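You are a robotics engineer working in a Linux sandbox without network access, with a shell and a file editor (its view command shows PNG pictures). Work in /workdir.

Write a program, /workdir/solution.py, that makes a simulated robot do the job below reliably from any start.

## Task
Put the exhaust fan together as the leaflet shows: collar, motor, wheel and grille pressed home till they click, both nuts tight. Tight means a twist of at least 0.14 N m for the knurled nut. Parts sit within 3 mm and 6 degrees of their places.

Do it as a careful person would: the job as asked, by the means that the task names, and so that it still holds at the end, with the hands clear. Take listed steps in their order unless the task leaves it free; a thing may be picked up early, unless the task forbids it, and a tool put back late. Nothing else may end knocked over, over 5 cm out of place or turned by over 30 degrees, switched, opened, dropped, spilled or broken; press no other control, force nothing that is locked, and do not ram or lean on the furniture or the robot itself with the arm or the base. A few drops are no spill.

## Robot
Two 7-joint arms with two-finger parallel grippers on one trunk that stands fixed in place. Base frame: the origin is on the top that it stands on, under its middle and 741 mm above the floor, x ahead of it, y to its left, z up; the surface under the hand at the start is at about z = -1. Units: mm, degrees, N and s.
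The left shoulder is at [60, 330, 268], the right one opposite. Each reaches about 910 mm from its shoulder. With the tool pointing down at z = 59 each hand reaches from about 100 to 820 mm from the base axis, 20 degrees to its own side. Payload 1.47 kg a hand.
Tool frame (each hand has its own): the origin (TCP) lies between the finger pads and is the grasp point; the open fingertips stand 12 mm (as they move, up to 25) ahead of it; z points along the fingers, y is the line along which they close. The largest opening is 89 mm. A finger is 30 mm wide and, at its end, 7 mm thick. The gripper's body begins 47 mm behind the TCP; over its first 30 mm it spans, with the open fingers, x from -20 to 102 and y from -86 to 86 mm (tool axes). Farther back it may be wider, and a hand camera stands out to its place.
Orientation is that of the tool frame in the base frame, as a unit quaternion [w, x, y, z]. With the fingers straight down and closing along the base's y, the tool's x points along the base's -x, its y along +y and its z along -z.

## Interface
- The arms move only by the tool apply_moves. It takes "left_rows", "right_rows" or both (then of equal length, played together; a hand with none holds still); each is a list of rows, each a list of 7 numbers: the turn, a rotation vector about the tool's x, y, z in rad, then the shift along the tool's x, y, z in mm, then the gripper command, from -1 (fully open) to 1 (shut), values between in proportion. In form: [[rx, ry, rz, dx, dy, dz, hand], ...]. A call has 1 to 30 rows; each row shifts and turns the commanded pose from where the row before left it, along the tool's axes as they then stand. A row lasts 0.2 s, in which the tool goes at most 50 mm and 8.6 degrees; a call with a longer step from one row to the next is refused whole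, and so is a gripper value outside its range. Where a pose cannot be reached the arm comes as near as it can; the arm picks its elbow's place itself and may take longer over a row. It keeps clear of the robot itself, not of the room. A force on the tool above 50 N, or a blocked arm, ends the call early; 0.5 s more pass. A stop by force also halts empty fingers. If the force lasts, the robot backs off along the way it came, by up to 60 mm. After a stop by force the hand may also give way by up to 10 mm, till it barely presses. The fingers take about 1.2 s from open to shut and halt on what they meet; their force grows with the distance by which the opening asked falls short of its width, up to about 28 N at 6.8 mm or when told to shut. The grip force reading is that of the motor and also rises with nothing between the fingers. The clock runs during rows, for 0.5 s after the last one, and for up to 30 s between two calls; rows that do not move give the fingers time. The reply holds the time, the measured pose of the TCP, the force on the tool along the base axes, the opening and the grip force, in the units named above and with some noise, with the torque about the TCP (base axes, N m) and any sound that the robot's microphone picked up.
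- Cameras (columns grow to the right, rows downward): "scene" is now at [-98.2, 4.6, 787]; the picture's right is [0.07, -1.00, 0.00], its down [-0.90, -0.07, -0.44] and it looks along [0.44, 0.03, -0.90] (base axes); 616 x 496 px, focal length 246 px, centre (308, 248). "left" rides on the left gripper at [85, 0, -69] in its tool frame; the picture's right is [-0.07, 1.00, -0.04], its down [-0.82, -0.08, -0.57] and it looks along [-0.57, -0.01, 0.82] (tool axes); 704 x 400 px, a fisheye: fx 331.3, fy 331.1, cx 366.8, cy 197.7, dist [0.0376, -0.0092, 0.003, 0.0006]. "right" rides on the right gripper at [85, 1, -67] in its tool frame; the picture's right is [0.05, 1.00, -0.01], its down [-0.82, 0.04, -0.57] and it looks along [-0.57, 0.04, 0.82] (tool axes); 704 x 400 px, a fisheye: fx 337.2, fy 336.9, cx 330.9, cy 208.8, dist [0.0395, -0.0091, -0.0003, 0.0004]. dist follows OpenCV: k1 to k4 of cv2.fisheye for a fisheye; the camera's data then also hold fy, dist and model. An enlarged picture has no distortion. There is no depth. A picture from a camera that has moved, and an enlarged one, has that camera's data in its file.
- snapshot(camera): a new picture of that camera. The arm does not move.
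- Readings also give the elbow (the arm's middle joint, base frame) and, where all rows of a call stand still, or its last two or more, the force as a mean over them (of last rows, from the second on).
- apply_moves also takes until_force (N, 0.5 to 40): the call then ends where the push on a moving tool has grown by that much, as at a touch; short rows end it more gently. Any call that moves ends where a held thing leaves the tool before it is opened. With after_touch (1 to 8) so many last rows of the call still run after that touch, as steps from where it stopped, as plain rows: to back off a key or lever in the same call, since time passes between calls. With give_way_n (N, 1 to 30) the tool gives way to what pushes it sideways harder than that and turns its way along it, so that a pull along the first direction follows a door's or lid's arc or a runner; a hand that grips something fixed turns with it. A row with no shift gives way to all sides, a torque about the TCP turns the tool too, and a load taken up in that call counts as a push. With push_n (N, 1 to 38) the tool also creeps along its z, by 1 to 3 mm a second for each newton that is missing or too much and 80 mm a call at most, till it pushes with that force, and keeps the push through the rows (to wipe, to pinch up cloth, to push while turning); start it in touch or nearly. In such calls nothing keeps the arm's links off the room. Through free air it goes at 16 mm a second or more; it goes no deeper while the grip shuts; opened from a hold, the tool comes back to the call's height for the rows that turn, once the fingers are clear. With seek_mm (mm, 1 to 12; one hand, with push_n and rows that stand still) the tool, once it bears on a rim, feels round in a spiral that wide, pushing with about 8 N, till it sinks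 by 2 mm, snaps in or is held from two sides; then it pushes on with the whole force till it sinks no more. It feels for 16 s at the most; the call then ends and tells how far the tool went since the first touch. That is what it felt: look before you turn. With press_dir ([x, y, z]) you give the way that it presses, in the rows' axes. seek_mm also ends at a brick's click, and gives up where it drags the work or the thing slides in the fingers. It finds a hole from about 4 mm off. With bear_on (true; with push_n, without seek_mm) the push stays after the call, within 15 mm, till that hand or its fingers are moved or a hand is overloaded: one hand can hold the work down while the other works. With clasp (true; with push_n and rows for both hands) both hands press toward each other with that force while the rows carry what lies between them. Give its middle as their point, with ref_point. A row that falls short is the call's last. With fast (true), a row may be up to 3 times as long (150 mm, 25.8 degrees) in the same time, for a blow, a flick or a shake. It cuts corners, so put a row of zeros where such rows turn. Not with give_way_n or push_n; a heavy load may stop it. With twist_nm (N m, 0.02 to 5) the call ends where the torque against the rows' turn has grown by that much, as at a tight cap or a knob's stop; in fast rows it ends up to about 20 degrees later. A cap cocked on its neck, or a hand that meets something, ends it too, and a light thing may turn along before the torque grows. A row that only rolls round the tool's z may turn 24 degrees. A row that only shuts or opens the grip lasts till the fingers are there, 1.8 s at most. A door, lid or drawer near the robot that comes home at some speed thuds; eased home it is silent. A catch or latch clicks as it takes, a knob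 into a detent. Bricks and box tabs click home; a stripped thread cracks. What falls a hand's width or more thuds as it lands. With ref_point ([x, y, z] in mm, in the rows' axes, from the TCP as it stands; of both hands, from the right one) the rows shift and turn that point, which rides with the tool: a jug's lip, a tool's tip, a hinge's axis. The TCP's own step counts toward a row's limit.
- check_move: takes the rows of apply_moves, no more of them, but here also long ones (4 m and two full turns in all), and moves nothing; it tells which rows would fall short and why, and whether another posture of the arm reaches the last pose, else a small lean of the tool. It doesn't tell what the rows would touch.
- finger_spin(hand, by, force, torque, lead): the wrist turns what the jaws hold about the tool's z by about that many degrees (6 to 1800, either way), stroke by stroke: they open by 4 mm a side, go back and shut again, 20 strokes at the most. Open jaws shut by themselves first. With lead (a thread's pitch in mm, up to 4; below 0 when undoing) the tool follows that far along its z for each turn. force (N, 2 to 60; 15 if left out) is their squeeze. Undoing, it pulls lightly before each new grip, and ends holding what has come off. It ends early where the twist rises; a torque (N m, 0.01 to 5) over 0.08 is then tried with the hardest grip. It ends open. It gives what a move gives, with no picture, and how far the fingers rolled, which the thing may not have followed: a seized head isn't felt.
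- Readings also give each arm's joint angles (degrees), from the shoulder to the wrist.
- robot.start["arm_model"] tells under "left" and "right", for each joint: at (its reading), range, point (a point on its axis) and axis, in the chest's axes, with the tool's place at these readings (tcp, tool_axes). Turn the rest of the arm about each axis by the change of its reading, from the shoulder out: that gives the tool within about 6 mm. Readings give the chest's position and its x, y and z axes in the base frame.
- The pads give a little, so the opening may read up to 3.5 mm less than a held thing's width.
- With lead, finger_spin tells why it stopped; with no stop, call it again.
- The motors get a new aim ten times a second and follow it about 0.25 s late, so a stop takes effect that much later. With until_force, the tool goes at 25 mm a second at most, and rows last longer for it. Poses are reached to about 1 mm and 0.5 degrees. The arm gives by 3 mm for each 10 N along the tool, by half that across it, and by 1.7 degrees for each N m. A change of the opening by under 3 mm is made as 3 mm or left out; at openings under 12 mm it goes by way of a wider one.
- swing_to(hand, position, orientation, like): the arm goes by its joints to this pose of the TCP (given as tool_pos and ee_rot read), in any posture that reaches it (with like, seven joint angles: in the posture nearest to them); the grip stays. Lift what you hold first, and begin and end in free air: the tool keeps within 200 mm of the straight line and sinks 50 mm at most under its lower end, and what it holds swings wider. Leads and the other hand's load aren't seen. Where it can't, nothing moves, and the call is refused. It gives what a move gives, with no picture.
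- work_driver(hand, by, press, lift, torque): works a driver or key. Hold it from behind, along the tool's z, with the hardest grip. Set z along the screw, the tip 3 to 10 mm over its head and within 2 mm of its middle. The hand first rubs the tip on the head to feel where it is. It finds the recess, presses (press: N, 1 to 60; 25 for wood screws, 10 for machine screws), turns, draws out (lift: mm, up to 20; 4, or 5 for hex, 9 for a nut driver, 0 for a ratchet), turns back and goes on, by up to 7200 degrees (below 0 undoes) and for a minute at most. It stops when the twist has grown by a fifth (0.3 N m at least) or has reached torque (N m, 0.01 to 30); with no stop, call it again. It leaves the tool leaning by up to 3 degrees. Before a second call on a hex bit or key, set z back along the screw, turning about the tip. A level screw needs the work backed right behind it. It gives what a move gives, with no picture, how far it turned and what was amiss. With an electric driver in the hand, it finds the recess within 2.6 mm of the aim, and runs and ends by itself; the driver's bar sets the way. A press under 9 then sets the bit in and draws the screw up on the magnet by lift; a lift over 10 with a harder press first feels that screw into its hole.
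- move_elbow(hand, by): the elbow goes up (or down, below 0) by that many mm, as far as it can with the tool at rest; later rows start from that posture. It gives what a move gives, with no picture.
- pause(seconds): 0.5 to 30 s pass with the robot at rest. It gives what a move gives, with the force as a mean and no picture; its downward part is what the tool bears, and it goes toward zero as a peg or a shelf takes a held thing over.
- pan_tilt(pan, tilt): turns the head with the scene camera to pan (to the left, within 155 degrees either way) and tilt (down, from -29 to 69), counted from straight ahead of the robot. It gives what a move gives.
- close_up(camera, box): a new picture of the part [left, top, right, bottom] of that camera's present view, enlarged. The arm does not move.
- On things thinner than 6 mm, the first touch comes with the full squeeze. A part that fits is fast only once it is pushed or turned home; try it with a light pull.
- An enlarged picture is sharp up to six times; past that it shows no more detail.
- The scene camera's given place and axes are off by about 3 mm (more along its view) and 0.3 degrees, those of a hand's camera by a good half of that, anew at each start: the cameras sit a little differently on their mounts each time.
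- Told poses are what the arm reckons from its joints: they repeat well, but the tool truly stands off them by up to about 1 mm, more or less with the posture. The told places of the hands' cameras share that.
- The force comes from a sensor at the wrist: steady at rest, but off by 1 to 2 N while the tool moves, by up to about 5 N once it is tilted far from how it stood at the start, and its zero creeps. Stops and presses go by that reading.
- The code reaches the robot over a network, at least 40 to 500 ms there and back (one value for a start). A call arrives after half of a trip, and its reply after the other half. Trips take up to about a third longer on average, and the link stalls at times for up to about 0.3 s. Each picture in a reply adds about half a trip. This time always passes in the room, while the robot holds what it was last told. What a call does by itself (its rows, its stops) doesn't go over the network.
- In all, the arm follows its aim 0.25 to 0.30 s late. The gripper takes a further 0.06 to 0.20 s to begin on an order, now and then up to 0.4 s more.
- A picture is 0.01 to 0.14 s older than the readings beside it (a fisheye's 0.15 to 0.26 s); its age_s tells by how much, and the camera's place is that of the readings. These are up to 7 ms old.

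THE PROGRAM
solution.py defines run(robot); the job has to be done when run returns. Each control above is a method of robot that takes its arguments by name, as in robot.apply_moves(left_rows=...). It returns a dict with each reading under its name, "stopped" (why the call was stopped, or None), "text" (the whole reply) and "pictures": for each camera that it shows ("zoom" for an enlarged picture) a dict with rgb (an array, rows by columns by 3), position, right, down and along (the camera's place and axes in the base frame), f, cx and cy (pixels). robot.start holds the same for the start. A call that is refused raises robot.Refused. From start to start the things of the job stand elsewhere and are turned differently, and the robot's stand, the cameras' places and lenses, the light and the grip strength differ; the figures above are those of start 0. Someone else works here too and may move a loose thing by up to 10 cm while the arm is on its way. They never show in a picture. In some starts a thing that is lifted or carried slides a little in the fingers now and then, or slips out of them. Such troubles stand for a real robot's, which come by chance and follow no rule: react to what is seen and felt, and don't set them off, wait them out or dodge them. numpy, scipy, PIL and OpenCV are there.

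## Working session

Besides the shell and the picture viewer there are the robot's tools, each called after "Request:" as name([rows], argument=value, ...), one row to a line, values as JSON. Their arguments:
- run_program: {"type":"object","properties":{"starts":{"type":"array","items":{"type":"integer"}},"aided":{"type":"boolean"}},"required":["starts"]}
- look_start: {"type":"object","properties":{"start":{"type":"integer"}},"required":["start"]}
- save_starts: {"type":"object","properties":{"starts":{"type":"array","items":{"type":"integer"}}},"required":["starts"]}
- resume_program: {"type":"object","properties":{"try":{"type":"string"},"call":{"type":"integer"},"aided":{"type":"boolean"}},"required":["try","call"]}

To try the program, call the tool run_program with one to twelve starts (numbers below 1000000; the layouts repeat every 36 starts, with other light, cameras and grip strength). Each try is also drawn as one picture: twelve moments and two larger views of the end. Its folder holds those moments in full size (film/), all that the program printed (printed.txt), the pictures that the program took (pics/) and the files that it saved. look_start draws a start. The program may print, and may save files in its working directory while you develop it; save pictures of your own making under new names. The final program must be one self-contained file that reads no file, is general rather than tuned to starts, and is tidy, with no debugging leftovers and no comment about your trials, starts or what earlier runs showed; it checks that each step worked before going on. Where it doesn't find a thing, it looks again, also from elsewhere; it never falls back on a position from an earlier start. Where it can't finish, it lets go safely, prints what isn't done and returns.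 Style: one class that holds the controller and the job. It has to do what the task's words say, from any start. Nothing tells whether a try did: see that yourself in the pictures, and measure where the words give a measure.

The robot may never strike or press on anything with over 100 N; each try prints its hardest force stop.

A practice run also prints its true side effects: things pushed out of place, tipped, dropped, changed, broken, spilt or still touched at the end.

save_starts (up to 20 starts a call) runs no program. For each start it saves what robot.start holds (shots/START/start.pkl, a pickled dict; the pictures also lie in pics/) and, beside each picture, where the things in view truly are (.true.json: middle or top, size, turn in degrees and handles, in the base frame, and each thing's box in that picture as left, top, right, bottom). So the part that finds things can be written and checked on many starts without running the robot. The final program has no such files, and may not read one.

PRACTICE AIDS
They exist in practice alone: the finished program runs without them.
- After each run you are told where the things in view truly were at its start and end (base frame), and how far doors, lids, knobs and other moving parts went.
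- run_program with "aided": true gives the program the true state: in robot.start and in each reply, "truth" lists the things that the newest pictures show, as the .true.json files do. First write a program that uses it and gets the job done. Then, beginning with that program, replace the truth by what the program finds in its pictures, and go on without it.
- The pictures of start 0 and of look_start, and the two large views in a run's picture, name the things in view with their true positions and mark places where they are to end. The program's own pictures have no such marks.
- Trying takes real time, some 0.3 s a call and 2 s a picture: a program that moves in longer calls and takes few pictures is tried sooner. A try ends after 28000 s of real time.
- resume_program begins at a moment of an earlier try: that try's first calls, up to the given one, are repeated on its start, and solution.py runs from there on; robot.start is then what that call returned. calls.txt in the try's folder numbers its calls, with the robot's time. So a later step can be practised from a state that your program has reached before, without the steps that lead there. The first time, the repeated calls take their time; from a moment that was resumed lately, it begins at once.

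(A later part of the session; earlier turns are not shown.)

```bash
cd /workdir && ls -la . src dev runs && cat src/a_geometry.py
```

```text
.:
total 76
drwxr-xr-x  9 agent agent  4096 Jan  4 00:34 .
drwxr-xr-x 22 root  root   4096 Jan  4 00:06 ..
drwxr-xr-x  2 agent agent  4096 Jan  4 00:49 dev
-rw-r--r--  1 agent agent   576 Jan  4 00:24 mont.py
drwxr-xr-x  2 agent agent  4096 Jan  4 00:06 pics
drwxr-xr-x 14 agent agent  4096 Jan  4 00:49 runs
drwxr-xr-x 46 agent agent  4096 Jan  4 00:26 shots
-rw-r--r--  1 agent agent 31857 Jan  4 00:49 solution.py
drwxr-xr-x  2 agent agent  4096 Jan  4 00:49 src
drwxr-xr-x  3 agent agent  4096 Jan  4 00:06 start0
drwxr-xr-x  2 agent agent  4096 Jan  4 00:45 v

dev:
total 76
drwxr-xr-x 2 agent agent  4096 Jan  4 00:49 .
drwxr-xr-x 9 agent agent  4096 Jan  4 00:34 ..
-rw-r--r-- 1 agent agent  5628 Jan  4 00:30 base0.py
-rw-r--r-- 1 agent agent 30546 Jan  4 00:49 lib.py
-rw-r--r-- 1 agent agent   722 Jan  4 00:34 m1.py
-rw-r--r-- 1 agent agent  3203 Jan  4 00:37 m2.py
-rw-r--r-- 1 agent agent  2298 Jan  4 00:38 m3.py
-rw-r--r-- 1 agent agent  1602 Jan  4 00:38 m4.py
-rw-r--r-- 1 agent agent  1950 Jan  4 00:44 m5.py
-rw-r--r-- 1 agent agent  4319 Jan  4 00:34 measure.py

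runs:
total 56
drwxr-xr-x 14 agent agent 4096 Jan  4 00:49 .
drwxr-xr-x  9 agent agent 4096 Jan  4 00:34 ..
drwxr-xr-x  4 agent agent 4096 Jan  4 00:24 003_start0
drwxr-xr-x  4 agent agent 4096 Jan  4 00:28 005_start0
drwxr-xr-x  4 agent agent 4096 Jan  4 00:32 006_start25
drwxr-xr-x  4 agent agent 4096 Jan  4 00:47 007_start25
drwxr-xr-x  4 agent agent 4096 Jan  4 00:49 008_start14
drwxr-xr-x  4 agent agent 4096 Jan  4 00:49 008_start16
drwxr-xr-x  4 agent agent 4096 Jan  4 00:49 008_start20
drwxr-xr-x  4 agent agent 4096 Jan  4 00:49 008_start3
drwxr-xr-x  4 agent agent 4096 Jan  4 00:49 008_start32
drwxr-xr-x  4 agent agent 4096 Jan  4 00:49 008_start34
drwxr-xr-x  4 agent agent 4096 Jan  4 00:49 008_start4
drwxr-xr-x  4 agent agent 4096 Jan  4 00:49 008_start6

src:
total 48
drwxr-xr-x 2 agent agent  4096 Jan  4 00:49 .
drwxr-xr-x 9 agent agent  4096 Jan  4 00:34 ..
-rw-r--r-- 1 agent agent  7119 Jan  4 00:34 a_geometry.py
-rw-r--r-- 1 agent agent  4707 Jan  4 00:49 b_parts.py
-rw-r--r-- 1 agent agent 12783 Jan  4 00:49 c_vision.py
-rw-r--r-- 1 agent agent  5937 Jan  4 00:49 d_arm.py
"""Assembles the exhaust fan: collar, flap, motor, wheel, inlet plate, two nuts, grille.

Lengths are in mm, angles in degrees, poses are 4 x 4 matrices in the base frame.
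"""
import itertools
from types import SimpleNamespace

import cv2
import numpy as np
from scipy.spatial.transform import Rotation

UP = np.array([0.0, 0.0, 1.0])


# ---------------------------------------------------------------- poses

def shift(x=0.0, y=0.0, z=0.0):
    pose = np.eye(4)
    pose[:3, 3] = x, y, z
    return pose


def turn(axis, degrees):
    i = 'xyz'.index(axis)
    j, k = (i + 1) % 3, (i + 2) % 3
    pose = np.eye(4)
    pose[j, j] = pose[k, k] = np.cos(np.radians(degrees))
    pose[k, j] = np.sin(np.radians(degrees))
    pose[j, k] = -pose[k, j]
    return pose


def inverse(pose):
    back = np.eye(4)
    back[:3, :3] = pose[:3, :3].T
    back[:3, 3] = -pose[:3, :3].T @ pose[:3, 3]
    return back


def apply(pose, points):
    return np.asarray(points, float) @ pose[:3, :3].T + pose[:3, 3]


def from_step(step):
    """The pose of a step (shift x, y, z, then rotation vector in degrees)."""
    pose = shift(*step[:3])
    pose[:3, :3] = Rotation.from_rotvec(step[3:], degrees=True).as_matrix()
    return pose


def to_step(pose):
    return np.r_[pose[:3, 3], Rotation.from_matrix(pose[:3, :3]).as_rotvec(degrees=True)]


def apart(a, b):
    """Distance and angle between two poses."""
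    step = to_step(inverse(a) @ b)
    return norm(step[:3]), norm(step[3:])


def between(a, b, share):
    return a @ from_step(share * to_step(inverse(a) @ b))


def norm(vectors):
    return np.linalg.norm(vectors, axis=-1)


def heading(vector):
    return np.degrees(np.arctan2(vector[1], vector[0]))


def wrap(degrees):
    return (degrees + 180.0) % 360.0 - 180.0


def lean(axis):
    """Angle between an axis and the vertical."""
    return np.degrees(np.arccos(np.clip(axis[2], -1, 1)))


# ---------------------------------------------------------------- shapes

def box(x, y, z):
    """A block; each extent is (from, to), or one number for as much to either side."""
    low, high = np.array([e if np.ndim(e) else (-e, e) for e in (x, y, z)], float).T
    return SimpleNamespace(low=np.minimum(low, high), high=np.maximum(low, high), axis=None)


def tube(outer, span, inner=0.0, at=(0.0, 0.0), axis=2):
    """A cylinder or tube along one of the part's axes."""
    across = [i for i in range(3) if i != axis]
    low, high = np.zeros(3), np.zeros(3)
    low[across], high[across] = np.subtract(at, outer), np.add(at, outer)
    low[axis], high[axis] = span
    return SimpleNamespace(low=low, high=high, axis=axis, across=across, at=np.array(at, float),
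                           outer=outer, inner=inner)


def distance(solids, points):
    """Signed distance from each point to the nearest of the solids."""
    nearest = np.full(points.shape[:-1], np.inf)
    for s in solids:
        out = np.maximum(s.low - points, points - s.high)
        if s.axis is not None:
            radius = norm(points[..., s.across] - s.at)
            wall = np.maximum(radius - s.outer, s.inner - radius) if s.inner else radius - s.outer
            out = np.stack([out[..., s.axis], wall], -1)
        nearest = np.minimum(nearest, norm(np.maximum(out, 0)) + np.minimum(out.max(-1), 0))
    return nearest


def hidden(solids, points, eye, skin=0.12):
    """Which points have one of the solids between them and the eye."""
    ray = eye - points
    ray = np.where(np.abs(ray) < 1e-9, 1e-9, ray)
    blocked = np.zeros(len(points), bool)

    def in_circle(s, radius):
        start, way = points[:, s.across] - s.at, ray[:, s.across]
        a, b, c = (way * way).sum(1), (start * way).sum(1), (start * start).sum(1) - radius ** 2
        root = np.sqrt(np.maximum(b * b - a * c, 0))
        return (-b - root) / a, (-b + root) / a

    for s in solids:
        if (s.high - s.low).min() <= 2 * skin:
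            continue
        a, b = (s.low + skin - points) / ray, (s.high - skin - points) / ray
        enter, leave = np.maximum(np.minimum(a, b).max(1), 0), np.minimum(np.maximum(a, b).min(1), 1)
        solid = True
        if s.axis is not None:
            a, b = in_circle(s, s.outer - skin)
            enter, leave = np.maximum(enter, a), np.minimum(leave, b)
            if s.inner:
                a, b = in_circle(s, s.inner + skin)
                solid = (enter < a) | (leave > b)
        blocked |= (leave > enter) & solid
    return blocked


def creases(solids, spacing):
    """Points on the edges of a body and the edges' directions there."""
    points, along, sideways, drawn = [], [], [], []
    axes = np.eye(3)

    def add(p, direction, side, flat):
        points.append(p)
        along.append(np.broadcast_to(direction, p.shape))
        sideways.append(np.broadcast_to(side, p.shape))
        drawn.append(np.full(len(p), flat))

    for s in solids:
        size = s.high - s.low
        if s.axis is None:
            for i in np.flatnonzero(size >= spacing):
                j, k = (i + 1) % 3, (i + 2) % 3
                count = int(size[i] / spacing)
                for u, v in itertools.product({s.low[j], s.high[j]}, {s.low[k], s.high[k]}):
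                    run = s.low[i] + (np.arange(count) + 0.5) / count * size[i]
                    add(np.outer(run, axes[i]) + u * axes[j] + v * axes[k], axes[i], axes[j], size.min() == 0)
            continue
        u, v = axes[s.across]
        for radius, level in itertools.product({s.inner, s.outer} - {0}, {s.low[s.axis], s.high[s.axis]}):
            angle = np.linspace(0, 2 * np.pi, max(16, int(2 * np.pi * radius / spacing)), endpoint=False)[:, None]
            radial = np.cos(angle) * u + np.sin(angle) * v
            add(radius * radial + s.at @ [u, v] + level * axes[s.axis], np.cross(axes[s.axis], radial), radial,
                size.min() == 0)
    points, along, sideways, drawn = map(np.concatenate, (points, along, sideways, drawn))
    third = np.cross(along, sideways)
    filled = sum(distance(solids, points + 0.2 * (a * sideways + b * third)) < 0
                 for a in (-1, 1) for b in (-1, 1))
    real = drawn | (filled % 2 == 1)
    return points[real], along[real]


def outlines(solids, eye, spacing):
    """Points on the lines where round solids turn away from the eye, and their directions."""
    points, along = [np.zeros((0, 3))], [np.zeros((0, 3))]
    for s in solids:
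        if s.axis is None:
            continue
        toward = eye[s.across] - s.at
        count = int((s.high - s.low)[s.axis] / spacing)
        if norm(toward) <= s.outer or count < 2:
            continue
        for side in (-1, 1):
            angle = np.arctan2(toward[1], toward[0]) + side * np.arccos(s.outer / norm(toward))
            line = np.zeros((count, 3))
            line[:, s.across] = s.at + s.outer * np.array([np.cos(angle), np.sin(angle)])
            line[:, s.axis] = np.linspace(s.low[s.axis], s.high[s.axis], 2 * count + 1)[1::2]
            points.append(line)
            along.append(np.tile(np.eye(3)[s.axis], (count, 1)))
    return np.concatenate(points), np.concatenate(along)
```

```bash
cd /workdir && cat src/b_parts.py src/d_arm.py
```

```text
# ---------------------------------------------------------------- the things of the job

def skin_points(solids, spacing):
    """Points all over the outside of the solids."""
    clouds = []
    for s in solids:
        ticks = [np.linspace(a, b, int(np.ceil((b - a) / spacing)) + 1) for a, b in zip(s.low, s.high)]
        grid = np.stack(np.meshgrid(*ticks), -1).reshape(-1, 3)
        grid = grid[((grid == s.low) | (grid == s.high)).any(1)]
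        if s.axis is not None:
            radial = grid[:, s.across] - s.at
            grid[:, s.across] = s.at + radial * s.outer / np.maximum(norm(radial), s.outer)[:, None]
        clouds.append(grid)
    return np.concatenate(clouds)


def shape(solids, spacing, repeat=360, rests=(), marks=(), hull=None, light=(-9, 9), warmth=(-9, 9)):
    """What a thing looks like and how it can lie.

    repeat is the turn about z after which it looks the same (0: round), rests are its other ways of
    lying, hull is the room it takes, light and warmth bound its log brightness and log red-to-blue
    ratio against the mat.
    """
    hull = hull or solids
    skin = skin_points(hull, 6 * spacing)
    standing = []
    for rest in (np.eye(4), *rests):
        low, high = apply(rest, skin).min(0), apply(rest, skin).max(0)
        standing.append(shift(*-(low + high)[:2] / 2, -low[2]) @ rest)
    points, along = creases([*solids, *marks], spacing)
    middle = (skin.min(0) + skin.max(0)) / 2
    return SimpleNamespace(solids=solids, hull=hull, skin=skin, points=points, along=along, spacing=spacing,
                           repeat=repeat, rests=standing, middle=middle, radius=norm(skin - middle).max(),
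                           light=light, warmth=warmth)


SIDES = (-1, 1)
STUD = 79.0
SHAPES = {
    'housing': shape(
        [box(95, 95, (0, 3)), box((-95, -92), 95, (0, 95)), box((92, 95), 32, (0, 12)), box((92, 95), 32, (72, 95)),
         box((95, 103.5), 49, (0, 2.5)), tube(30.7, (3, 13), 27.3)]
        + [solid for s in SIDES for solid in (
            box(92, (92 * s, 95 * s), (0, 95)), box((92, 95), (32 * s, 95 * s), (0, 95)),
            box((95, 103.5), (45.7 * s, 49.1 * s), (0, 59)), box((100.2, 103.5), (40.5 * s, 45.7 * s), (0, 59)),
            box((68.2 * s, 92 * s), 12.9, (92, 95)), tube(3, (95, 106.5), at=(STUD * s, 0)))],
        3.0, light=(-1.0, 1.2), warmth=(0.0, 0.8)),
    'collar': shape(
        [box((0, 19.6), 38.9, (0, 78)), box((24.4, 46), 38.9, (0, 78)), box((19.6, 24.4), 34.8, (0, 4)),
         box((38.2, 45.8), 17.9, (78, 99.7)), tube(37.9, (46, 68), 34.3, at=(0, 39), axis=0)]
        + [solid for s in SIDES for solid in (
            box((19.6, 24.4), (34.8 * s, 38.9 * s), (0, 78)), box((0, 3.8), (38.9 * s, 45 * s), (0, 78)))],
        1.5, rests=[turn('y', -90), turn('y', 90)], light=(-3, -0.1), warmth=(-0.1, 0.7)),
    'flap': shape(
        [box(1.5, 34, (0, 66)), box(4.8, 37.8, (66.2, 69.8)), box(3.8, 15.8, (69.8, 87.8))],
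        1.5, 180, rests=[turn('y', 87)], warmth=(0.6, 9)),
    'block': shape(
        [box(24.8, 39.8, (0, 8))] + [box((2.3 * s, 14 * s), 39.8, (8, 35.6)) for s in SIDES],
        2.0, 180, warmth=(0.4, 9)),
    'motor': shape(
        [tube(26.5, (0, 28)), tube(7, (28, 31)), tube(4, (31, 55))],
        1.0, 0, rests=[turn('y', 90)], light=(-2.5, 0.25), warmth=(0.08, 1.2)),
    'wheel': shape(
        [tube(56, (0, 2)), tube(56, (37, 40), 47), tube(12, (2, 45.5))],
        2.0, 0, hull=[tube(56, (0, 2)), tube(56, (0, 40), 45), tube(12, (2, 46))],
        light=(-0.7, 1.5), warmth=(0.15, 1.2)),
    'plate': shape(
        [box(95, 95, (0, 2)), tube(45.8, (2, 7), 41.6), box(8, 44, (2, 7)), box(6.7, 19.7, (7, 22.4))],
        2.5, 180, marks=[tube(3.85, (2, 2), at=(STUD * s, 0)) for s in SIDES],
        light=(-0.4, 1.5), warmth=(0.03, 0.8)),
    'nut': shape(
        [tube(11.5, (0, 17), 3.3)],
        0.8, 0, rests=[turn('y', 90)], warmth=(-9, -0.22)),
    'grille': shape(
        [box(99.8, 99.8, (0, 38)), tube(18, (38, 55))],
        3.0, 90, marks=[louvre for s in SIDES for c in range(32, 87, 9) for louvre in (
            box((c * s - 2, c * s + 2), c - 7, (38, 38)), box(c - 7, (c * s - 2, c * s + 2), (38, 38)))],
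        light=(-0.2, 1.8), warmth=(0.03, 0.9)),
    'leaflet': shape(
        [box(210, (0, 297), (-4, 0))],
        6.0, rests=[turn('x', 60)],
        marks=[box(202, (v, v), (0, 0)) for v in (8, 95, 181, 268)] + [box(0, (8, 268), (0, 0))]
        + [box((101 * s, 101 * s), (95, 268), (0, 0)) for s in SIDES],
        light=(-0.2, 1.8), warmth=(0.03, 0.9)),
}
LEAFLET_STAND = [box(212, (-2, 196), (0, 8))] + [box(212, (25 * i, 160), (0, 44 * i)) for i in range(1, 7)]


def shape_of(name):
    return SHAPES[name.split()[0]]


# ---------------------------------------------------------------- the robot's body

FULL_OPENING = 89.0


def fingertip(width):
    """How far the fingertips stand ahead of the TCP at this opening."""
    return np.sqrt(55.0 ** 2 - (width / 2 - 9.0) ** 2) - 30.0


def finger_solids(width):
    tip, inner = fingertip(width), width / 2
    return [solid for s in SIDES for solid in (
        box(15, (s * inner, s * (inner + 7.5)), (tip - 22, tip)),
        box(15, (s * inner, s * (inner + 13)), (tip - 38, tip - 22)))]


def palm_solids(width):
    """The finger joints, the gripper's body and the camera on its bracket."""
    tip, inner = fingertip(width), width / 2
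    return [box(21, 42, (-77, -47)), box(38, 52, (-150, -77)), box((66, 104), 20, (-100, -50)),
            box((38, 95), 12, (-150, -100))] + [solid for s in SIDES for solid in (
                box(15, (s * inner, s * (inner + 25)), (tip - 52, tip - 38)),
                box(17, (s * 20, s * max(inner + 42, 58)), (-95, tip - 52)))]


def limb(start, end, radius):
    """A cylinder from one point to another, as (solids, pose)."""
    length = norm(end - start)
    pose = shift(*start) @ turn('z', heading(end - start)) @ turn('y', lean((end - start) / length))
    return [tube(radius, (-0.7 * radius, length + 0.7 * radius))], pose


def make_arm(model, chest):
    tool = shift(*model['tcp'])
    tool[:3, :3] = Rotation.from_matrix(np.transpose(model['tool_axes'])).as_matrix()
    axes = np.array(model['axis']) @ chest[:3, :3].T
    low, high = np.array(model['range']).T
    points = apply(chest, model['point'])
    return SimpleNamespace(at=np.array(model['at']), points=points, axes=axes / norm(axes)[:, None],
                           tool=chest @ tool, low=low, high=high, shoulder=points[0], sense=np.sign(axes[0, 2]))


def forward(arm, angles):
    """Tool poses, joint points and joint axes for rows of joint angles."""
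    moved = np.tile(np.eye(4), (len(angles), 1, 1))
    points, axes = [], []
    for point, axis, change in zip(arm.points, arm.axes, np.radians(angles - arm.at).T):
        points.append(moved[:, :3, :3] @ point + moved[:, :3, 3])
        axes.append(moved[:, :3, :3] @ axis)
        twist = np.zeros((4, 4))
        twist[:3, :3] = [[0, -axis[2], axis[1]], [axis[2], 0, -axis[0]], [-axis[1], axis[0], 0]]
        twist[:3, 3] = -twist[:3, :3] @ point
        moved = moved @ (np.eye(4) + np.sin(change)[:, None, None] * twist
                         + (1 - np.cos(change))[:, None, None] * (twist @ twist))
    return moved @ arm.tool, np.stack(points, 1), np.stack(axes, 1)


def elbow_up(arm, poses):
    """First guesses of joint angles: the arm in an upright plane through the wrist."""
    reach = poses[:, :3, 3] - 247 * poses[:, :3, 2] - arm.shoulder
    bearing = heading(reach.T)
    yaw = np.degrees(np.arctan2(poses[:, 1, 0] + poses[:, 0, 1], poses[:, 0, 0] - poses[:, 1, 1]))
    angles = np.tile([0.0, -10, 0, 120, 0, 70, 0], (len(poses), 1))
    angles[:, 0], angles[:, 6] = arm.sense * bearing, arm.sense * wrap(bearing - yaw)
    return angles


def solve(arm, poses, start=None):
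    """Joint angles for tool poses, near the given ones, and which of the poses they reach."""
    poses = np.asarray(poses)
    angles = elbow_up(arm, poses) if start is None else np.array(np.broadcast_to(start, (len(poses), 7)), float)
    low, high = np.maximum(arm.low + 3, [-180, -100, -180, 30, -180, -180, -180]), arm.high - 3
    ease = np.array([1, 1, 0.25, 1, 1, 1, 1])
    busy = np.arange(len(poses))
    for _ in range(45):
        tools, points, axes = forward(arm, angles[busy])
        miss = np.c_[(poses[busy, :3, 3] - tools[:, :3, 3]) / 300,
                     Rotation.from_matrix(poses[busy, :3, :3] @ tools[:, :3, :3].transpose(0, 2, 1)).as_rotvec()]
        effect = np.concatenate([np.cross(axes, tools[:, None, :3, 3] - points) / 300, axes], 2) * ease[:, None]
        left = np.abs(miss).max(1) > 5e-4
        busy, miss, effect = busy[left], miss[left], effect[left]
        if not len(busy):
            break
        change = ease * (effect @ np.linalg.solve(effect.transpose(0, 2, 1) @ effect + 5e-4 * np.eye(6),
                                                  miss[..., None]))[..., 0]
        change *= np.minimum(1, 0.35 / np.abs(change).max(1, keepdims=True))
        angles[busy] = np.clip(angles[busy] + np.degrees(change), low, high)
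    return angles, ~np.isin(np.arange(len(poses)), busy)


def strain(arm, angles):
    """A cost for postures that are near a joint's end, near full stretch or twisted."""
    room = np.minimum(angles - arm.low, arm.high - angles)
    near_end = (np.maximum(0, 1 - room / [25, 25, 25, 14, 25, 25, 35]) ** 2).sum(-1)
    return (6 * near_end + 3 * np.maximum(0, 1 - (angles[..., 3] - 28) / 30) ** 2
            + (angles[..., 2] / 60) ** 2 + 0.3 * (angles[..., 6] / 175) ** 2)


def skeleton(points, axes):
    """The arm's links as (start, end, radius), from rows of joint points and axes."""
    def foot(of, joint):
        return points[:, joint] + axes[:, joint] * ((points[:, of] - points[:, joint]) * axes[:, joint]).sum(1)[:, None]

    return [(points[:, 0], points[:, 2], 62), (points[:, 3], foot(3, 4), 68), (foot(3, 4), points[:, 4], 52),
            (points[:, 4], foot(4, 6), 58), (foot(4, 6), points[:, 6], 42)]


def clearance(bodies, points, radii=0.0, enough=60.0):
    """The least gap between each row of balls and the bodies; gaps beyond enough count as enough."""
    radii = np.broadcast_to(radii, points.shape[:-1])
    gaps = np.full(points.shape[:-1], enough)
    for solids, pose in bodies:
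        local = apply(inverse(pose), points)
        low, high = np.min([s.low for s in solids], 0), np.max([s.high for s in solids], 0)
        near = np.maximum(low - local, local - high).max(-1) < radii + gaps
        gaps[near] = np.minimum(gaps[near], distance(solids, local[near]) - radii[near])
    return gaps.min(-1)
```

```bash
cd /workdir && cat src/c_vision.py; cat dev/base0.py; cat mont.py
```

```text
# ---------------------------------------------------------------- pictures

def camera_pose(picture):
    pose = shift(*picture['position'])
    pose[:3, :3] = Rotation.from_matrix(np.array([picture[k] for k in ('right', 'down', 'along')]).T).as_matrix()
    return pose


def lens_pixels(lens, points):
    """Where points, given in a camera's own axes, lie in its plain picture."""
    sideways = np.maximum(norm(points[:, :2]), 1e-9)
    angle = np.minimum(np.arctan2(sideways, points[:, 2]), 1.3)
    if lens.get('model') == 'fisheye':
        radius = angle * np.polyval([*lens['dist'][::-1], 1], angle ** 2)
    else:
        radius = np.tan(angle)
    return np.array([lens['cx'], lens['cy']]) + lens['f'] * points[:, :2] * (radius / sideways)[:, None]


def slopes(image):
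    return [cv2.Sobel(image, cv2.CV_32F, *order, scale=1 / 8) for order in ((1, 0), (0, 1))]


def edge_field(dx, dy, faint):
    """Edge directions as doubled-angle vectors, of length near 1 on edges well above the faint level."""
    xx, yy, xy = (np.einsum('ijk,ijk->ij', a, b) for a, b in ((dx, dx), (dy, dy), (dx, dy)))
    strongest = cv2.dilate(xx + yy, np.ones((3, 3), np.uint8))
    return np.dstack([xx - yy, 2 * xy]) / (strongest + np.float32(faint ** 2))[..., None]


def doubled(normals):
    return np.stack([normals[:, 0] ** 2 - normals[:, 1] ** 2, 2 * normals[:, 0] * normals[:, 1]], 1)


def make_view(picture, mount, robot_bodies):
    """An undistorted picture, made ready for matching."""
    image = cv2.GaussianBlur(16 * np.sqrt(picture['rgb'].astype(np.float32) + 20), (0, 0), 0.9)
    dx, dy = slopes(image)
    faint = max(2.5 * float(np.median(np.hypot(norm(dx[::4, ::4]), norm(dy[::4, ::4])))), 1.2)
    return SimpleNamespace(rgb=picture['rgb'], image=image, dx=dx, dy=dy, faint=min(faint, 4.0),
                           field=edge_field(dx, dy, 1.5 * min(faint, 4.0)), pose=camera_pose(picture) @ mount,
                           f=picture['f'], centre=np.array([picture['cx'], picture['cy']]) - 0.5,
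                           size=np.array(image.shape[1::-1]), robot=robot_bodies)


def project(view, points):
    local = apply(inverse(view.pose), points)
    return view.centre + view.f * local[..., :2] / np.maximum(local[..., 2:], 1.0)


def in_frame(view, pixels, border=3):
    return ((pixels >= border) & (pixels <= view.size - 1 - border)).all(-1)


def sample(image, pixels):
    return cv2.remap(image, pixels.astype(np.float32), None, cv2.INTER_LINEAR, borderMode=cv2.BORDER_REPLICATE)


def in_sight(points, eye, bodies):
    """Which points the eye sees past the bodies, each of them (solids, pose)."""
    seen = np.ones(len(points), bool)
    for solids, pose in bodies:
        back = inverse(pose)
        seen[seen] = ~hidden(solids, apply(back, points[seen]), apply(back, eye))
    return seen


def seen_edges(part, pose, view, others):
    """The part's edge points and directions that the view can show, and their share of those facing it."""
    eye = apply(inverse(pose), view.pose[:3, 3])
    rims, rims_along = outlines(part.solids, eye, part.spacing)
    points, along = np.r_[part.points, rims], np.r_[part.along, rims_along]
    facing = ~hidden(part.solids, points, eye) & (norm(np.cross(along, eye - points)) > 0.15 * norm(eye - points))
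    points, along = points[facing], along[facing]
    placed = apply(pose, points)
    seen = in_frame(view, project(view, placed))
    seen[seen] = in_sight(placed[seen], view.pose[:3, 3], [*view.robot, *others])
    return points[seen], along[seen], seen.mean()


def edge_pixels(view, pose, frame, points, along):
    """Pixels and normals of edge points, and how the pixels move with a step of the frame."""
    placed = apply(pose, points)
    pixels = project(view, placed)
    tangents = project(view, apply(pose, points + 0.1 * along)) - pixels
    normals = tangents[:, ::-1] * [1, -1] / np.maximum(norm(tangents), 1e-9)[:, None]
    axes = frame[:3, :3].T
    motions = [*axes, *(np.radians(np.cross(axis, placed - frame[:3, 3])) for axis in axes)]
    return pixels, normals, np.stack([project(view, placed + 0.01 * m) - pixels for m in motions], -1) * 100


def edge_offsets(view, pixels, normals, width):
    """How far along the normals the picture's edges lie, and how sure each is, from 0 to 1."""
    steps = np.arange(-int(2.5 * width) - 2, int(2.5 * width) + 3)
    grid = pixels[:, None] + steps[:, None] * normals[:, None]
    dx, dy = sample(view.dx, grid), sample(view.dy, grid)
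    nx, ny = normals.T[:, :, None, None]
    across, lengthwise = norm(dx * nx + dy * ny), norm(dx * ny - dy * nx)[:, 1:-1]
    before, here, after = across[:, :-2], across[:, 1:-1], across[:, 2:]
    peak = (here > before) & (here >= after) & (here > 1.8 * lengthwise)
    offsets = steps[1:-1] + peak * 0.5 * (before - after) / np.minimum(before - 2 * here + after, -1e-6)
    weights = peak * here ** 4 / (here ** 4 + view.faint ** 4) * np.exp(-0.5 * (offsets / width) ** 2)
    return (weights ** 2 * offsets).sum(1) / ((weights ** 2).sum(1) + 1e-12), weights.max(1)


def fit(part, pose, views, spread, others=(), frame=None):
    """Lays the part's edges onto the pictures' edges.

    spread says how far off the pose may be, along and about the frame's axes. The result holds the
    pose, the share of the part in view (seen) and the share of that which met an edge (score).
    """
    frame = shift(*apply(pose, part.middle)) if frame is None else frame
    local, spread, step = inverse(frame) @ pose, np.asarray(spread, float), np.zeros(6)
    random = np.random.default_rng(0)

    def sightings():
        found = [(view, view.f / max(apply(inverse(view.pose) @ pose, part.middle)[2], 50),
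                  *seen_edges(part, frame @ from_step(step) @ local, view, others)) for view in views]
        return [entry for entry in found if len(entry[2]) >= 12]

    shown = sightings()
    if not shown:
        return SimpleNamespace(pose=pose, score=0.0, seen=0.0)
    stride = max(1, sum(len(entry[2]) for entry in shown) // 200)
    rough = [(view, scale, *edge_pixels(view, pose, frame, points[::stride], along[::stride]))
             for view, scale, points, along, _ in shown]
    effect = np.sqrt(np.concatenate([(motion ** 2).sum(1) / scale ** 2 for _, scale, _, _, motion in rough]).mean(0))
    trials = np.r_[[step], random.uniform(-2, 2, (2000, 6)) * spread]
    for blur in np.geomspace(max(0.4 * (spread * effect).max(), 0.8), 0.5, 5):
        merit = 0.0
        for view, scale, pixels, normals, motion in rough:
            size = 2 * max(1, round(blur * scale)) + 1
            field = cv2.blur(cv2.blur(view.field, (size, size)), (size, size))
            moved = pixels + (trials @ motion.reshape(-1, 6).T).reshape(len(trials), -1, 2)
            merit = merit + np.einsum('tnk,nk->t', sample(field, moved), doubled(normals))
        best = trials[np.argsort(-merit)[:25]]
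        jitter = random.normal(size=(1000, 6)) * np.minimum(0.7 * blur / (effect + 1e-6), 0.5 * spread)
        trials = np.r_[best, np.clip(np.repeat(best, 40, 0) + jitter, -2.2 * spread, 2.2 * spread)]
    step = best[0]
    for widths in ((1.2, 0.8, 0.6), (0.5, 0.4, 0.3, 0.3, 0.45)):
        shown = sightings()
        if not shown:
            return SimpleNamespace(pose=pose, score=0.0, seen=0.0)
        for width in widths:
            now = frame @ from_step(step)
            firmness, pull, sure = np.diag(spread ** -2), -step / spread ** 2, []
            for view, scale, points, along, _ in shown:
                pixels, normals, motion = edge_pixels(view, now @ local, now, points, along)
                window = max(width * scale, 0.6 + 1.2 * width)
                offsets, weights = edge_offsets(view, pixels, normals, window)
                rows = np.einsum('nk,nkj->nj', normals, motion) / (2 * window)
                firmness = firmness + rows.T @ (rows * weights[:, None])
                pull = pull + rows.T @ (weights * offsets) / (2 * window)
                sure.append(weights)
            step = step + np.linalg.solve(firmness, pull)
    return SimpleNamespace(pose=frame @ from_step(step) @ local, score=float(np.concatenate(sure).mean()),
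                           seen=min(1.0, sum(entry[4] for entry in shown)))


def tones(colours):
    """Log brightness and log red-to-blue ratio."""
    logs = np.log(colours.reshape(-1, 3) + 10.0)
    return logs.mean(1), logs[:, 0] - logs[:, 2]


def has_colour(part, pose, views):
    """Whether the pictures show the part's colour there, measured against the mat around it."""
    view = max(views, key=lambda v: in_frame(v, project(v, apply(pose, part.skin))).sum())
    middle = project(view, apply(pose, part.middle))
    inside = middle + 0.85 * (project(view, apply(pose, part.skin)) - middle)
    angle = np.linspace(0, 2 * np.pi, 60)
    ring = np.stack([np.cos(angle), np.sin(angle)], 1) * norm(inside - middle).max()
    around = middle + np.r_[1.3 * ring, 1.7 * ring, 2.2 * ring]
    inside, around = inside[in_frame(view, inside)], around[in_frame(view, around)]
    if min(len(inside), len(around)) < 10:
        return False
    light, warmth = np.median(tones(sample(view.rgb, inside[None])), axis=1)
    mat_light, mat_warmth = tones(sample(view.rgb, around[None]))
    mat = mat_warmth <= np.percentile(mat_warmth, 40)
    return (part.light[0] < light - np.median(mat_light[mat]) < part.light[1]
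            and part.warmth[0] < warmth - np.median(mat_warmth[mat]) < part.warmth[1])


def make_plan(views, table, low, high, cell=1.25):
    """The edges of views that were all taken from one place, as seen from above on the table's plane."""
    eye = views[0].pose[:3, 3]
    grid = np.stack(np.meshgrid(np.arange(low[0], high[0], cell), np.arange(low[1], high[1], cell), [table]), -1)
    field = np.zeros((*grid.shape[:2], 2), np.float32)
    for view in views:
        pixels = project(view, grid[:, :, 0])
        covered = in_frame(view, pixels)
        coarser = max(cell * view.f / (eye[2] - table), 1.0)
        image = cv2.GaussianBlur(view.image, (0, 0), 0.35 * coarser)
        field[covered] = edge_field(*slopes(sample(image, pixels)), 1.5 * view.faint * np.sqrt(coarser))[covered]
    return SimpleNamespace(views=views, field=field, eye=eye, table=table, low=np.array(low, float),
                           high=np.array(high, float), cell=cell)


def likely_poses(part, rest, plan, count):
    """The poses on the table at which the part's level edges meet the plan's edges best."""
    points, along = apply(rest, part.points), part.along @ rest[:3, :3].T
    eyes = [apply(inverse(rest) @ turn('z', a), [400, 0, 800]) for a in range(20, 360, 90)]
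    use = (np.abs(along[:, 2]) < 0.1) & (sum(~hidden(part.solids, part.points, eye) for eye in eyes) >= 3)
    points, directions = points[use], -doubled(along[use, :2])
    levels = np.round(points[:, 2] / 8)
    extent = norm(points[:, :2]).max()
    cell = float(np.clip(extent / 24, 1.5, 6))
    half = int(extent / cell) + 2
    size = tuple(int(n) for n in (plan.high - plan.low) / cell)
    smooth = cv2.GaussianBlur(plan.field, (0, 0), 0.6 * cell / plan.cell)
    layers = []
    for level in np.unique(levels):
        if np.mean(levels == level) > 0.04:
            grow = (plan.eye[2] - plan.table) / (plan.eye[2] - plan.table - points[levels == level, 2].mean())
            corner = plan.eye[:2] + grow * (plan.low - half * cell - plan.eye[:2]) - plan.low
            layers.append((levels == level, cv2.warpAffine(
                smooth, np.c_[np.eye(2) * grow * cell, corner] / plan.cell, (size[0] + 2 * half, size[1] + 2 * half),
                flags=cv2.INTER_LINEAR | cv2.WARP_INVERSE_MAP)))
    repeat = part.repeat if rest[2, 2] > 0.99 else 360
    best, best_yaw = np.full(size[::-1], -np.inf, np.float32), np.zeros(size[::-1], np.float32)
    for yaw in np.linspace(0, repeat, int(np.radians(repeat) * extent / (1.8 * cell)) + 1, endpoint=False):
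        column, row = np.round(apply(turn('z', yaw), points)[:, :2] / cell).astype(int).T + half
        turned = directions @ turn('z', 2 * yaw)[:2, :2].T
        merit = 0.0
        for chosen, layer in layers:
            pattern = np.zeros((2 * half + 1, 2 * half + 1, 2), np.float32)
            np.add.at(pattern, (row[chosen], column[chosen]), turned[chosen])
            merit = merit + cv2.matchTemplate(layer, pattern, cv2.TM_CCORR)
        best_yaw[merit > best] = yaw
        best = np.maximum(best, merit)
    rows, columns = np.nonzero((best == cv2.dilate(best, np.ones((7, 7), np.uint8))) & (best > 0.03 * len(points)))
    order = np.argsort(-best[rows, columns])[:count]
    return [shift(*(plan.low + cell * np.array([c, r])), plan.table) @ turn('z', best_yaw[r, c]) @ rest
            for r, c in zip(rows[order], columns[order])]
import time, pickle
import numpy as np, cv2
from scipy.spatial.transform import Rotation as Rot
np.set_printoptions(precision=2,suppress=True,linewidth=200)
def pose(p=(0,0,0),R=None):
    T=np.eye(4); T[:3,3]=p
    if R is not None: T[:3,:3]=R
    return T
def rot(ax,deg): return Rot.from_euler(ax,deg,degrees=True).as_matrix()
def down(yaw,pitch=0): return rot('z',yaw)@rot('x',180)@rot('y',pitch)
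class B:
    def __init__(s,robot):
        s.r=robot; s.st=robot.start; s.g={h:(-1 if s.st[h+'_gripper_width']>85 else 1) for h in ('left','right')}; s.n=0
    def T(s,h):
        q=s.st[h+'_ee_rot']; return pose(s.st[h+'_tool_pos'],Rot.from_quat([q[1],q[2],q[3],q[0]]).as_matrix())
    def rows(s,h,T,step=40,ang=8,T0=None):
        T0=s.T(h) if T0 is None else T0
        rv=Rot.from_matrix(T0[:3,:3].T@T[:3,:3]).as_rotvec(); d=T[:3,3]-T0[:3,3]
        n=int(max(1,np.ceil(np.linalg.norm(d)/step),np.ceil(np.degrees(np.linalg.norm(rv))/ang)))
        out=[];R=T0[:3,:3]
        for i in range(n):
            out.append([*(rv/n),*(R.T@d/n),s.g[h]]); R=R@Rot.from_rotvec(rv/n).as_matrix()
        return [[float(x) for x in r] for r in out]
    def call(s,name,**k):
        r=getattr(s.r,name)(**k)
        if 'left_tool_pos' in r: s.st=r
        return r
    def move(s,h,T,step=40,ang=8,**k):
        rows=s.rows(h,T,step,ang)
        for i in range(0,len(rows),30):
            r=s.call('apply_moves',**{h+'_rows':rows[i:i+30]},**k)
            if r['stopped']: break
        s.rep(h,T); return r
    def rep(s,h,T=None):
        r=s.st; M=s.T(h)
        e='' if T is None else f"err {M[:3,3]-T[:3,3]} {np.degrees(Rot.from_matrix(T[:3,:3].T@M[:3,:3]).as_rotvec())}"
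        extra=[l for l in r['text'].split('\n') if not l.startswith(('left_','right_','chest','head','clock'))]
        print(r['clock'],h,M[:3,3],e,'F',r[h+'_contact_force'],'w',r[h+'_gripper_width'],r[h+'_finger_force'],'q',np.round(r[h+'_joint angles']),r['stopped'],extra)
    def swing(s,h,T,like=None):
        q=Rot.from_matrix(T[:3,:3]).as_quat()
        k={} if like is None else {'like':[float(x) for x in like]}
        try:
            r=s.call('swing_to',hand=h,position=[float(x) for x in T[:3,3]],orientation=[float(x) for x in (q[3],q[0],q[1],q[2])],**k)
        except s.r.Refused as e:
            print('REFUSED',e); return None
        s.rep(h,T); return r
    def grip(s,h,w):
        s.g[h]=float(np.clip(1-2*w/89,-1,1))
        r=s.call('apply_moves',**{h+'_rows':[[0,0,0,0,0,0,s.g[h]]]}); s.rep(h); return r
def project(c,P):
    d=np.atleast_2d(P)-c['position']; x=d@c['right']; y=d@c['down']; z=d@c['along']
    if c.get('model')=='fisheye':
        r=np.hypot(x,y)+1e-9; t=np.arctan2(r,z); k=c['dist']; td=t*(1+k[0]*t**2+k[1]*t**4+k[2]*t**6+k[3]*t**8)
        return np.stack([c['cx']+c['f']*td*x/r,c['cy']+c['fy']*td*y/r],1)
    return np.stack([c['cx']+c['f']*x/z,c['cy']+c.get('fy',c['f'])*y/z],1)
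def Rz(a): c,s=np.cos(a),np.sin(a); return np.array([[c,-s,0],[s,c,0],[0,0,1]])
def Ry(a): c,s=np.cos(a),np.sin(a); return np.array([[c,0,s],[0,1,0],[-s,0,c]])
SH={'left':np.array([60,330,268.]),'right':np.array([60,-330,268.])}
def fk(h,q):
    sg=-1 if h=='left' else 1
    q=np.radians(q);R=np.eye(3);p=SH[h].copy();P=[];A=[]
    off={2:(52.5,0,293),3:(-77.5,0,342.5),5:(-76,0,97),6:(0,0,150)}
    for i in range(7):
        P.append(p.copy())
        if i%2==0: A.append(sg*R[:,2]);R=R@Rz(sg*q[i])
        else: A.append(R[:,1]);R=R@Ry(q[i])
        if i in off: p=p+R@np.array(off[i])
    return pose(p,R@Rz(np.pi)),np.array(P),np.array(A)
def ik(h,T):
    sg=-1 if h=='left' else 1
    d=T[:3,3]-247*T[:3,2]-SH[h]; az=np.degrees(np.arctan2(d[1],d[0]))
    y=T[:3,1]; yaw=np.degrees(np.arctan2(y[1],y[0]))+90
    q=np.array([sg*az,-10,0,120,0,70,sg*((az-yaw+180)%360-180)],float)
    w=np.array([1,1,.2,1,1,1,1])
    for it in range(100):
        M,P,A=fk(h,q)
        e=np.r_[(T[:3,3]-M[:3,3])/300,Rot.from_matrix(T[:3,:3]@M[:3,:3].T).as_rotvec()]
        if np.abs(e).max()<1e-4: return q
        J=np.r_[np.cross(A,M[:3,3]-P).T/300,A.T]*w
        dq=w*(J.T@np.linalg.solve(J@J.T+1e-3*np.eye(6),e)); dq*=min(1,.3/np.abs(dq).max())
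        q=np.clip(q+np.degrees(dq),[-172,-100,-172,25,-172,-90,-172],[172,100,172,178,172,175,172])
    return None
def view(b,h,tgt,az,el,dist,rad,extra=()):
    tgt=np.array(tgt,float)
    c=tgt+dist*np.array([np.cos(np.radians(az))*np.cos(np.radians(el)),np.sin(np.radians(az))*np.cos(np.radians(el)),np.sin(np.radians(el))])
    pitch=-max(0,50-el) if el<70 else el-70
    R=down(az,pitch); T=pose(c-R@np.array([85,0,-69]),R)
    q=ik(h,T)
    if q is None: print('noik',az,el); return
    M=b.T(h)
    if M[2,3]<200: M[2,3]=200; b.move(h,M)
    U=T.copy(); U[2,3]=max(U[2,3],200)
    if b.swing(h,U,ik(h,U) if ik(h,U) is not None else q) is None: return
    b.move(h,T); b.call('pause',seconds=.5)
    for t,r in [(tgt,rad),*extra]: zoom(b,h,t,r)
def zoom(b,h,t,r):
    c0=b.cams[h]; M=b.T(h)@np.linalg.inv(b.T0[h]); c=dict(c0)
    c['position']=M[:3,:3]@c0['position']+M[:3,3]
    for k in ('right','down','along'): c[k]=M[:3,:3]@c0[k]
    t=np.array(t,float)
    uv=project(c,[t+r*c['right'],t-r*c['right'],t+r*c['down']*.7,t-r*c['down']*.7])
    box=np.clip(np.r_[uv.min(0),uv.max(0)],0,[704,400,704,400])
    try:
        p=b.r.close_up(camera=h,box=[int(x) for x in box])['pictures']['zoom']; print('zoom',box.astype(int),p['f'],p['cx'],p['cy']); return p
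    except b.r.Refused as e: print('REF',e)
def setup(robot):
    b=B(robot); b.cams={h:robot.start['pictures'][h] for h in SH}; b.T0={h:b.T(h) for h in SH}
    b.tr={t['name']:t for t in robot.start['truth']}
    return b
import sys
from PIL import Image
def mont(files,out,cols=3,scale=1.0):
    ims=[Image.open(f).convert('RGB') if isinstance(f,str) else Image.fromarray(f) for f in files]
    ims=[im.resize((int(im.width*scale),int(im.height*scale)),Image.LANCZOS) for im in ims]
    w=max(i.width for i in ims);h=max(i.height for i in ims)
    rows=(len(ims)+cols-1)//cols
    W=Image.new('RGB',(cols*w,rows*h))
    for k,im in enumerate(ims): W.paste(im,((k%cols)*w,(k//cols)*h))
    W.save(out)
if __name__=='__main__':
    mont(sys.argv[4:],sys.argv[1],int(sys.argv[2]),float(sys.argv[3]))
```

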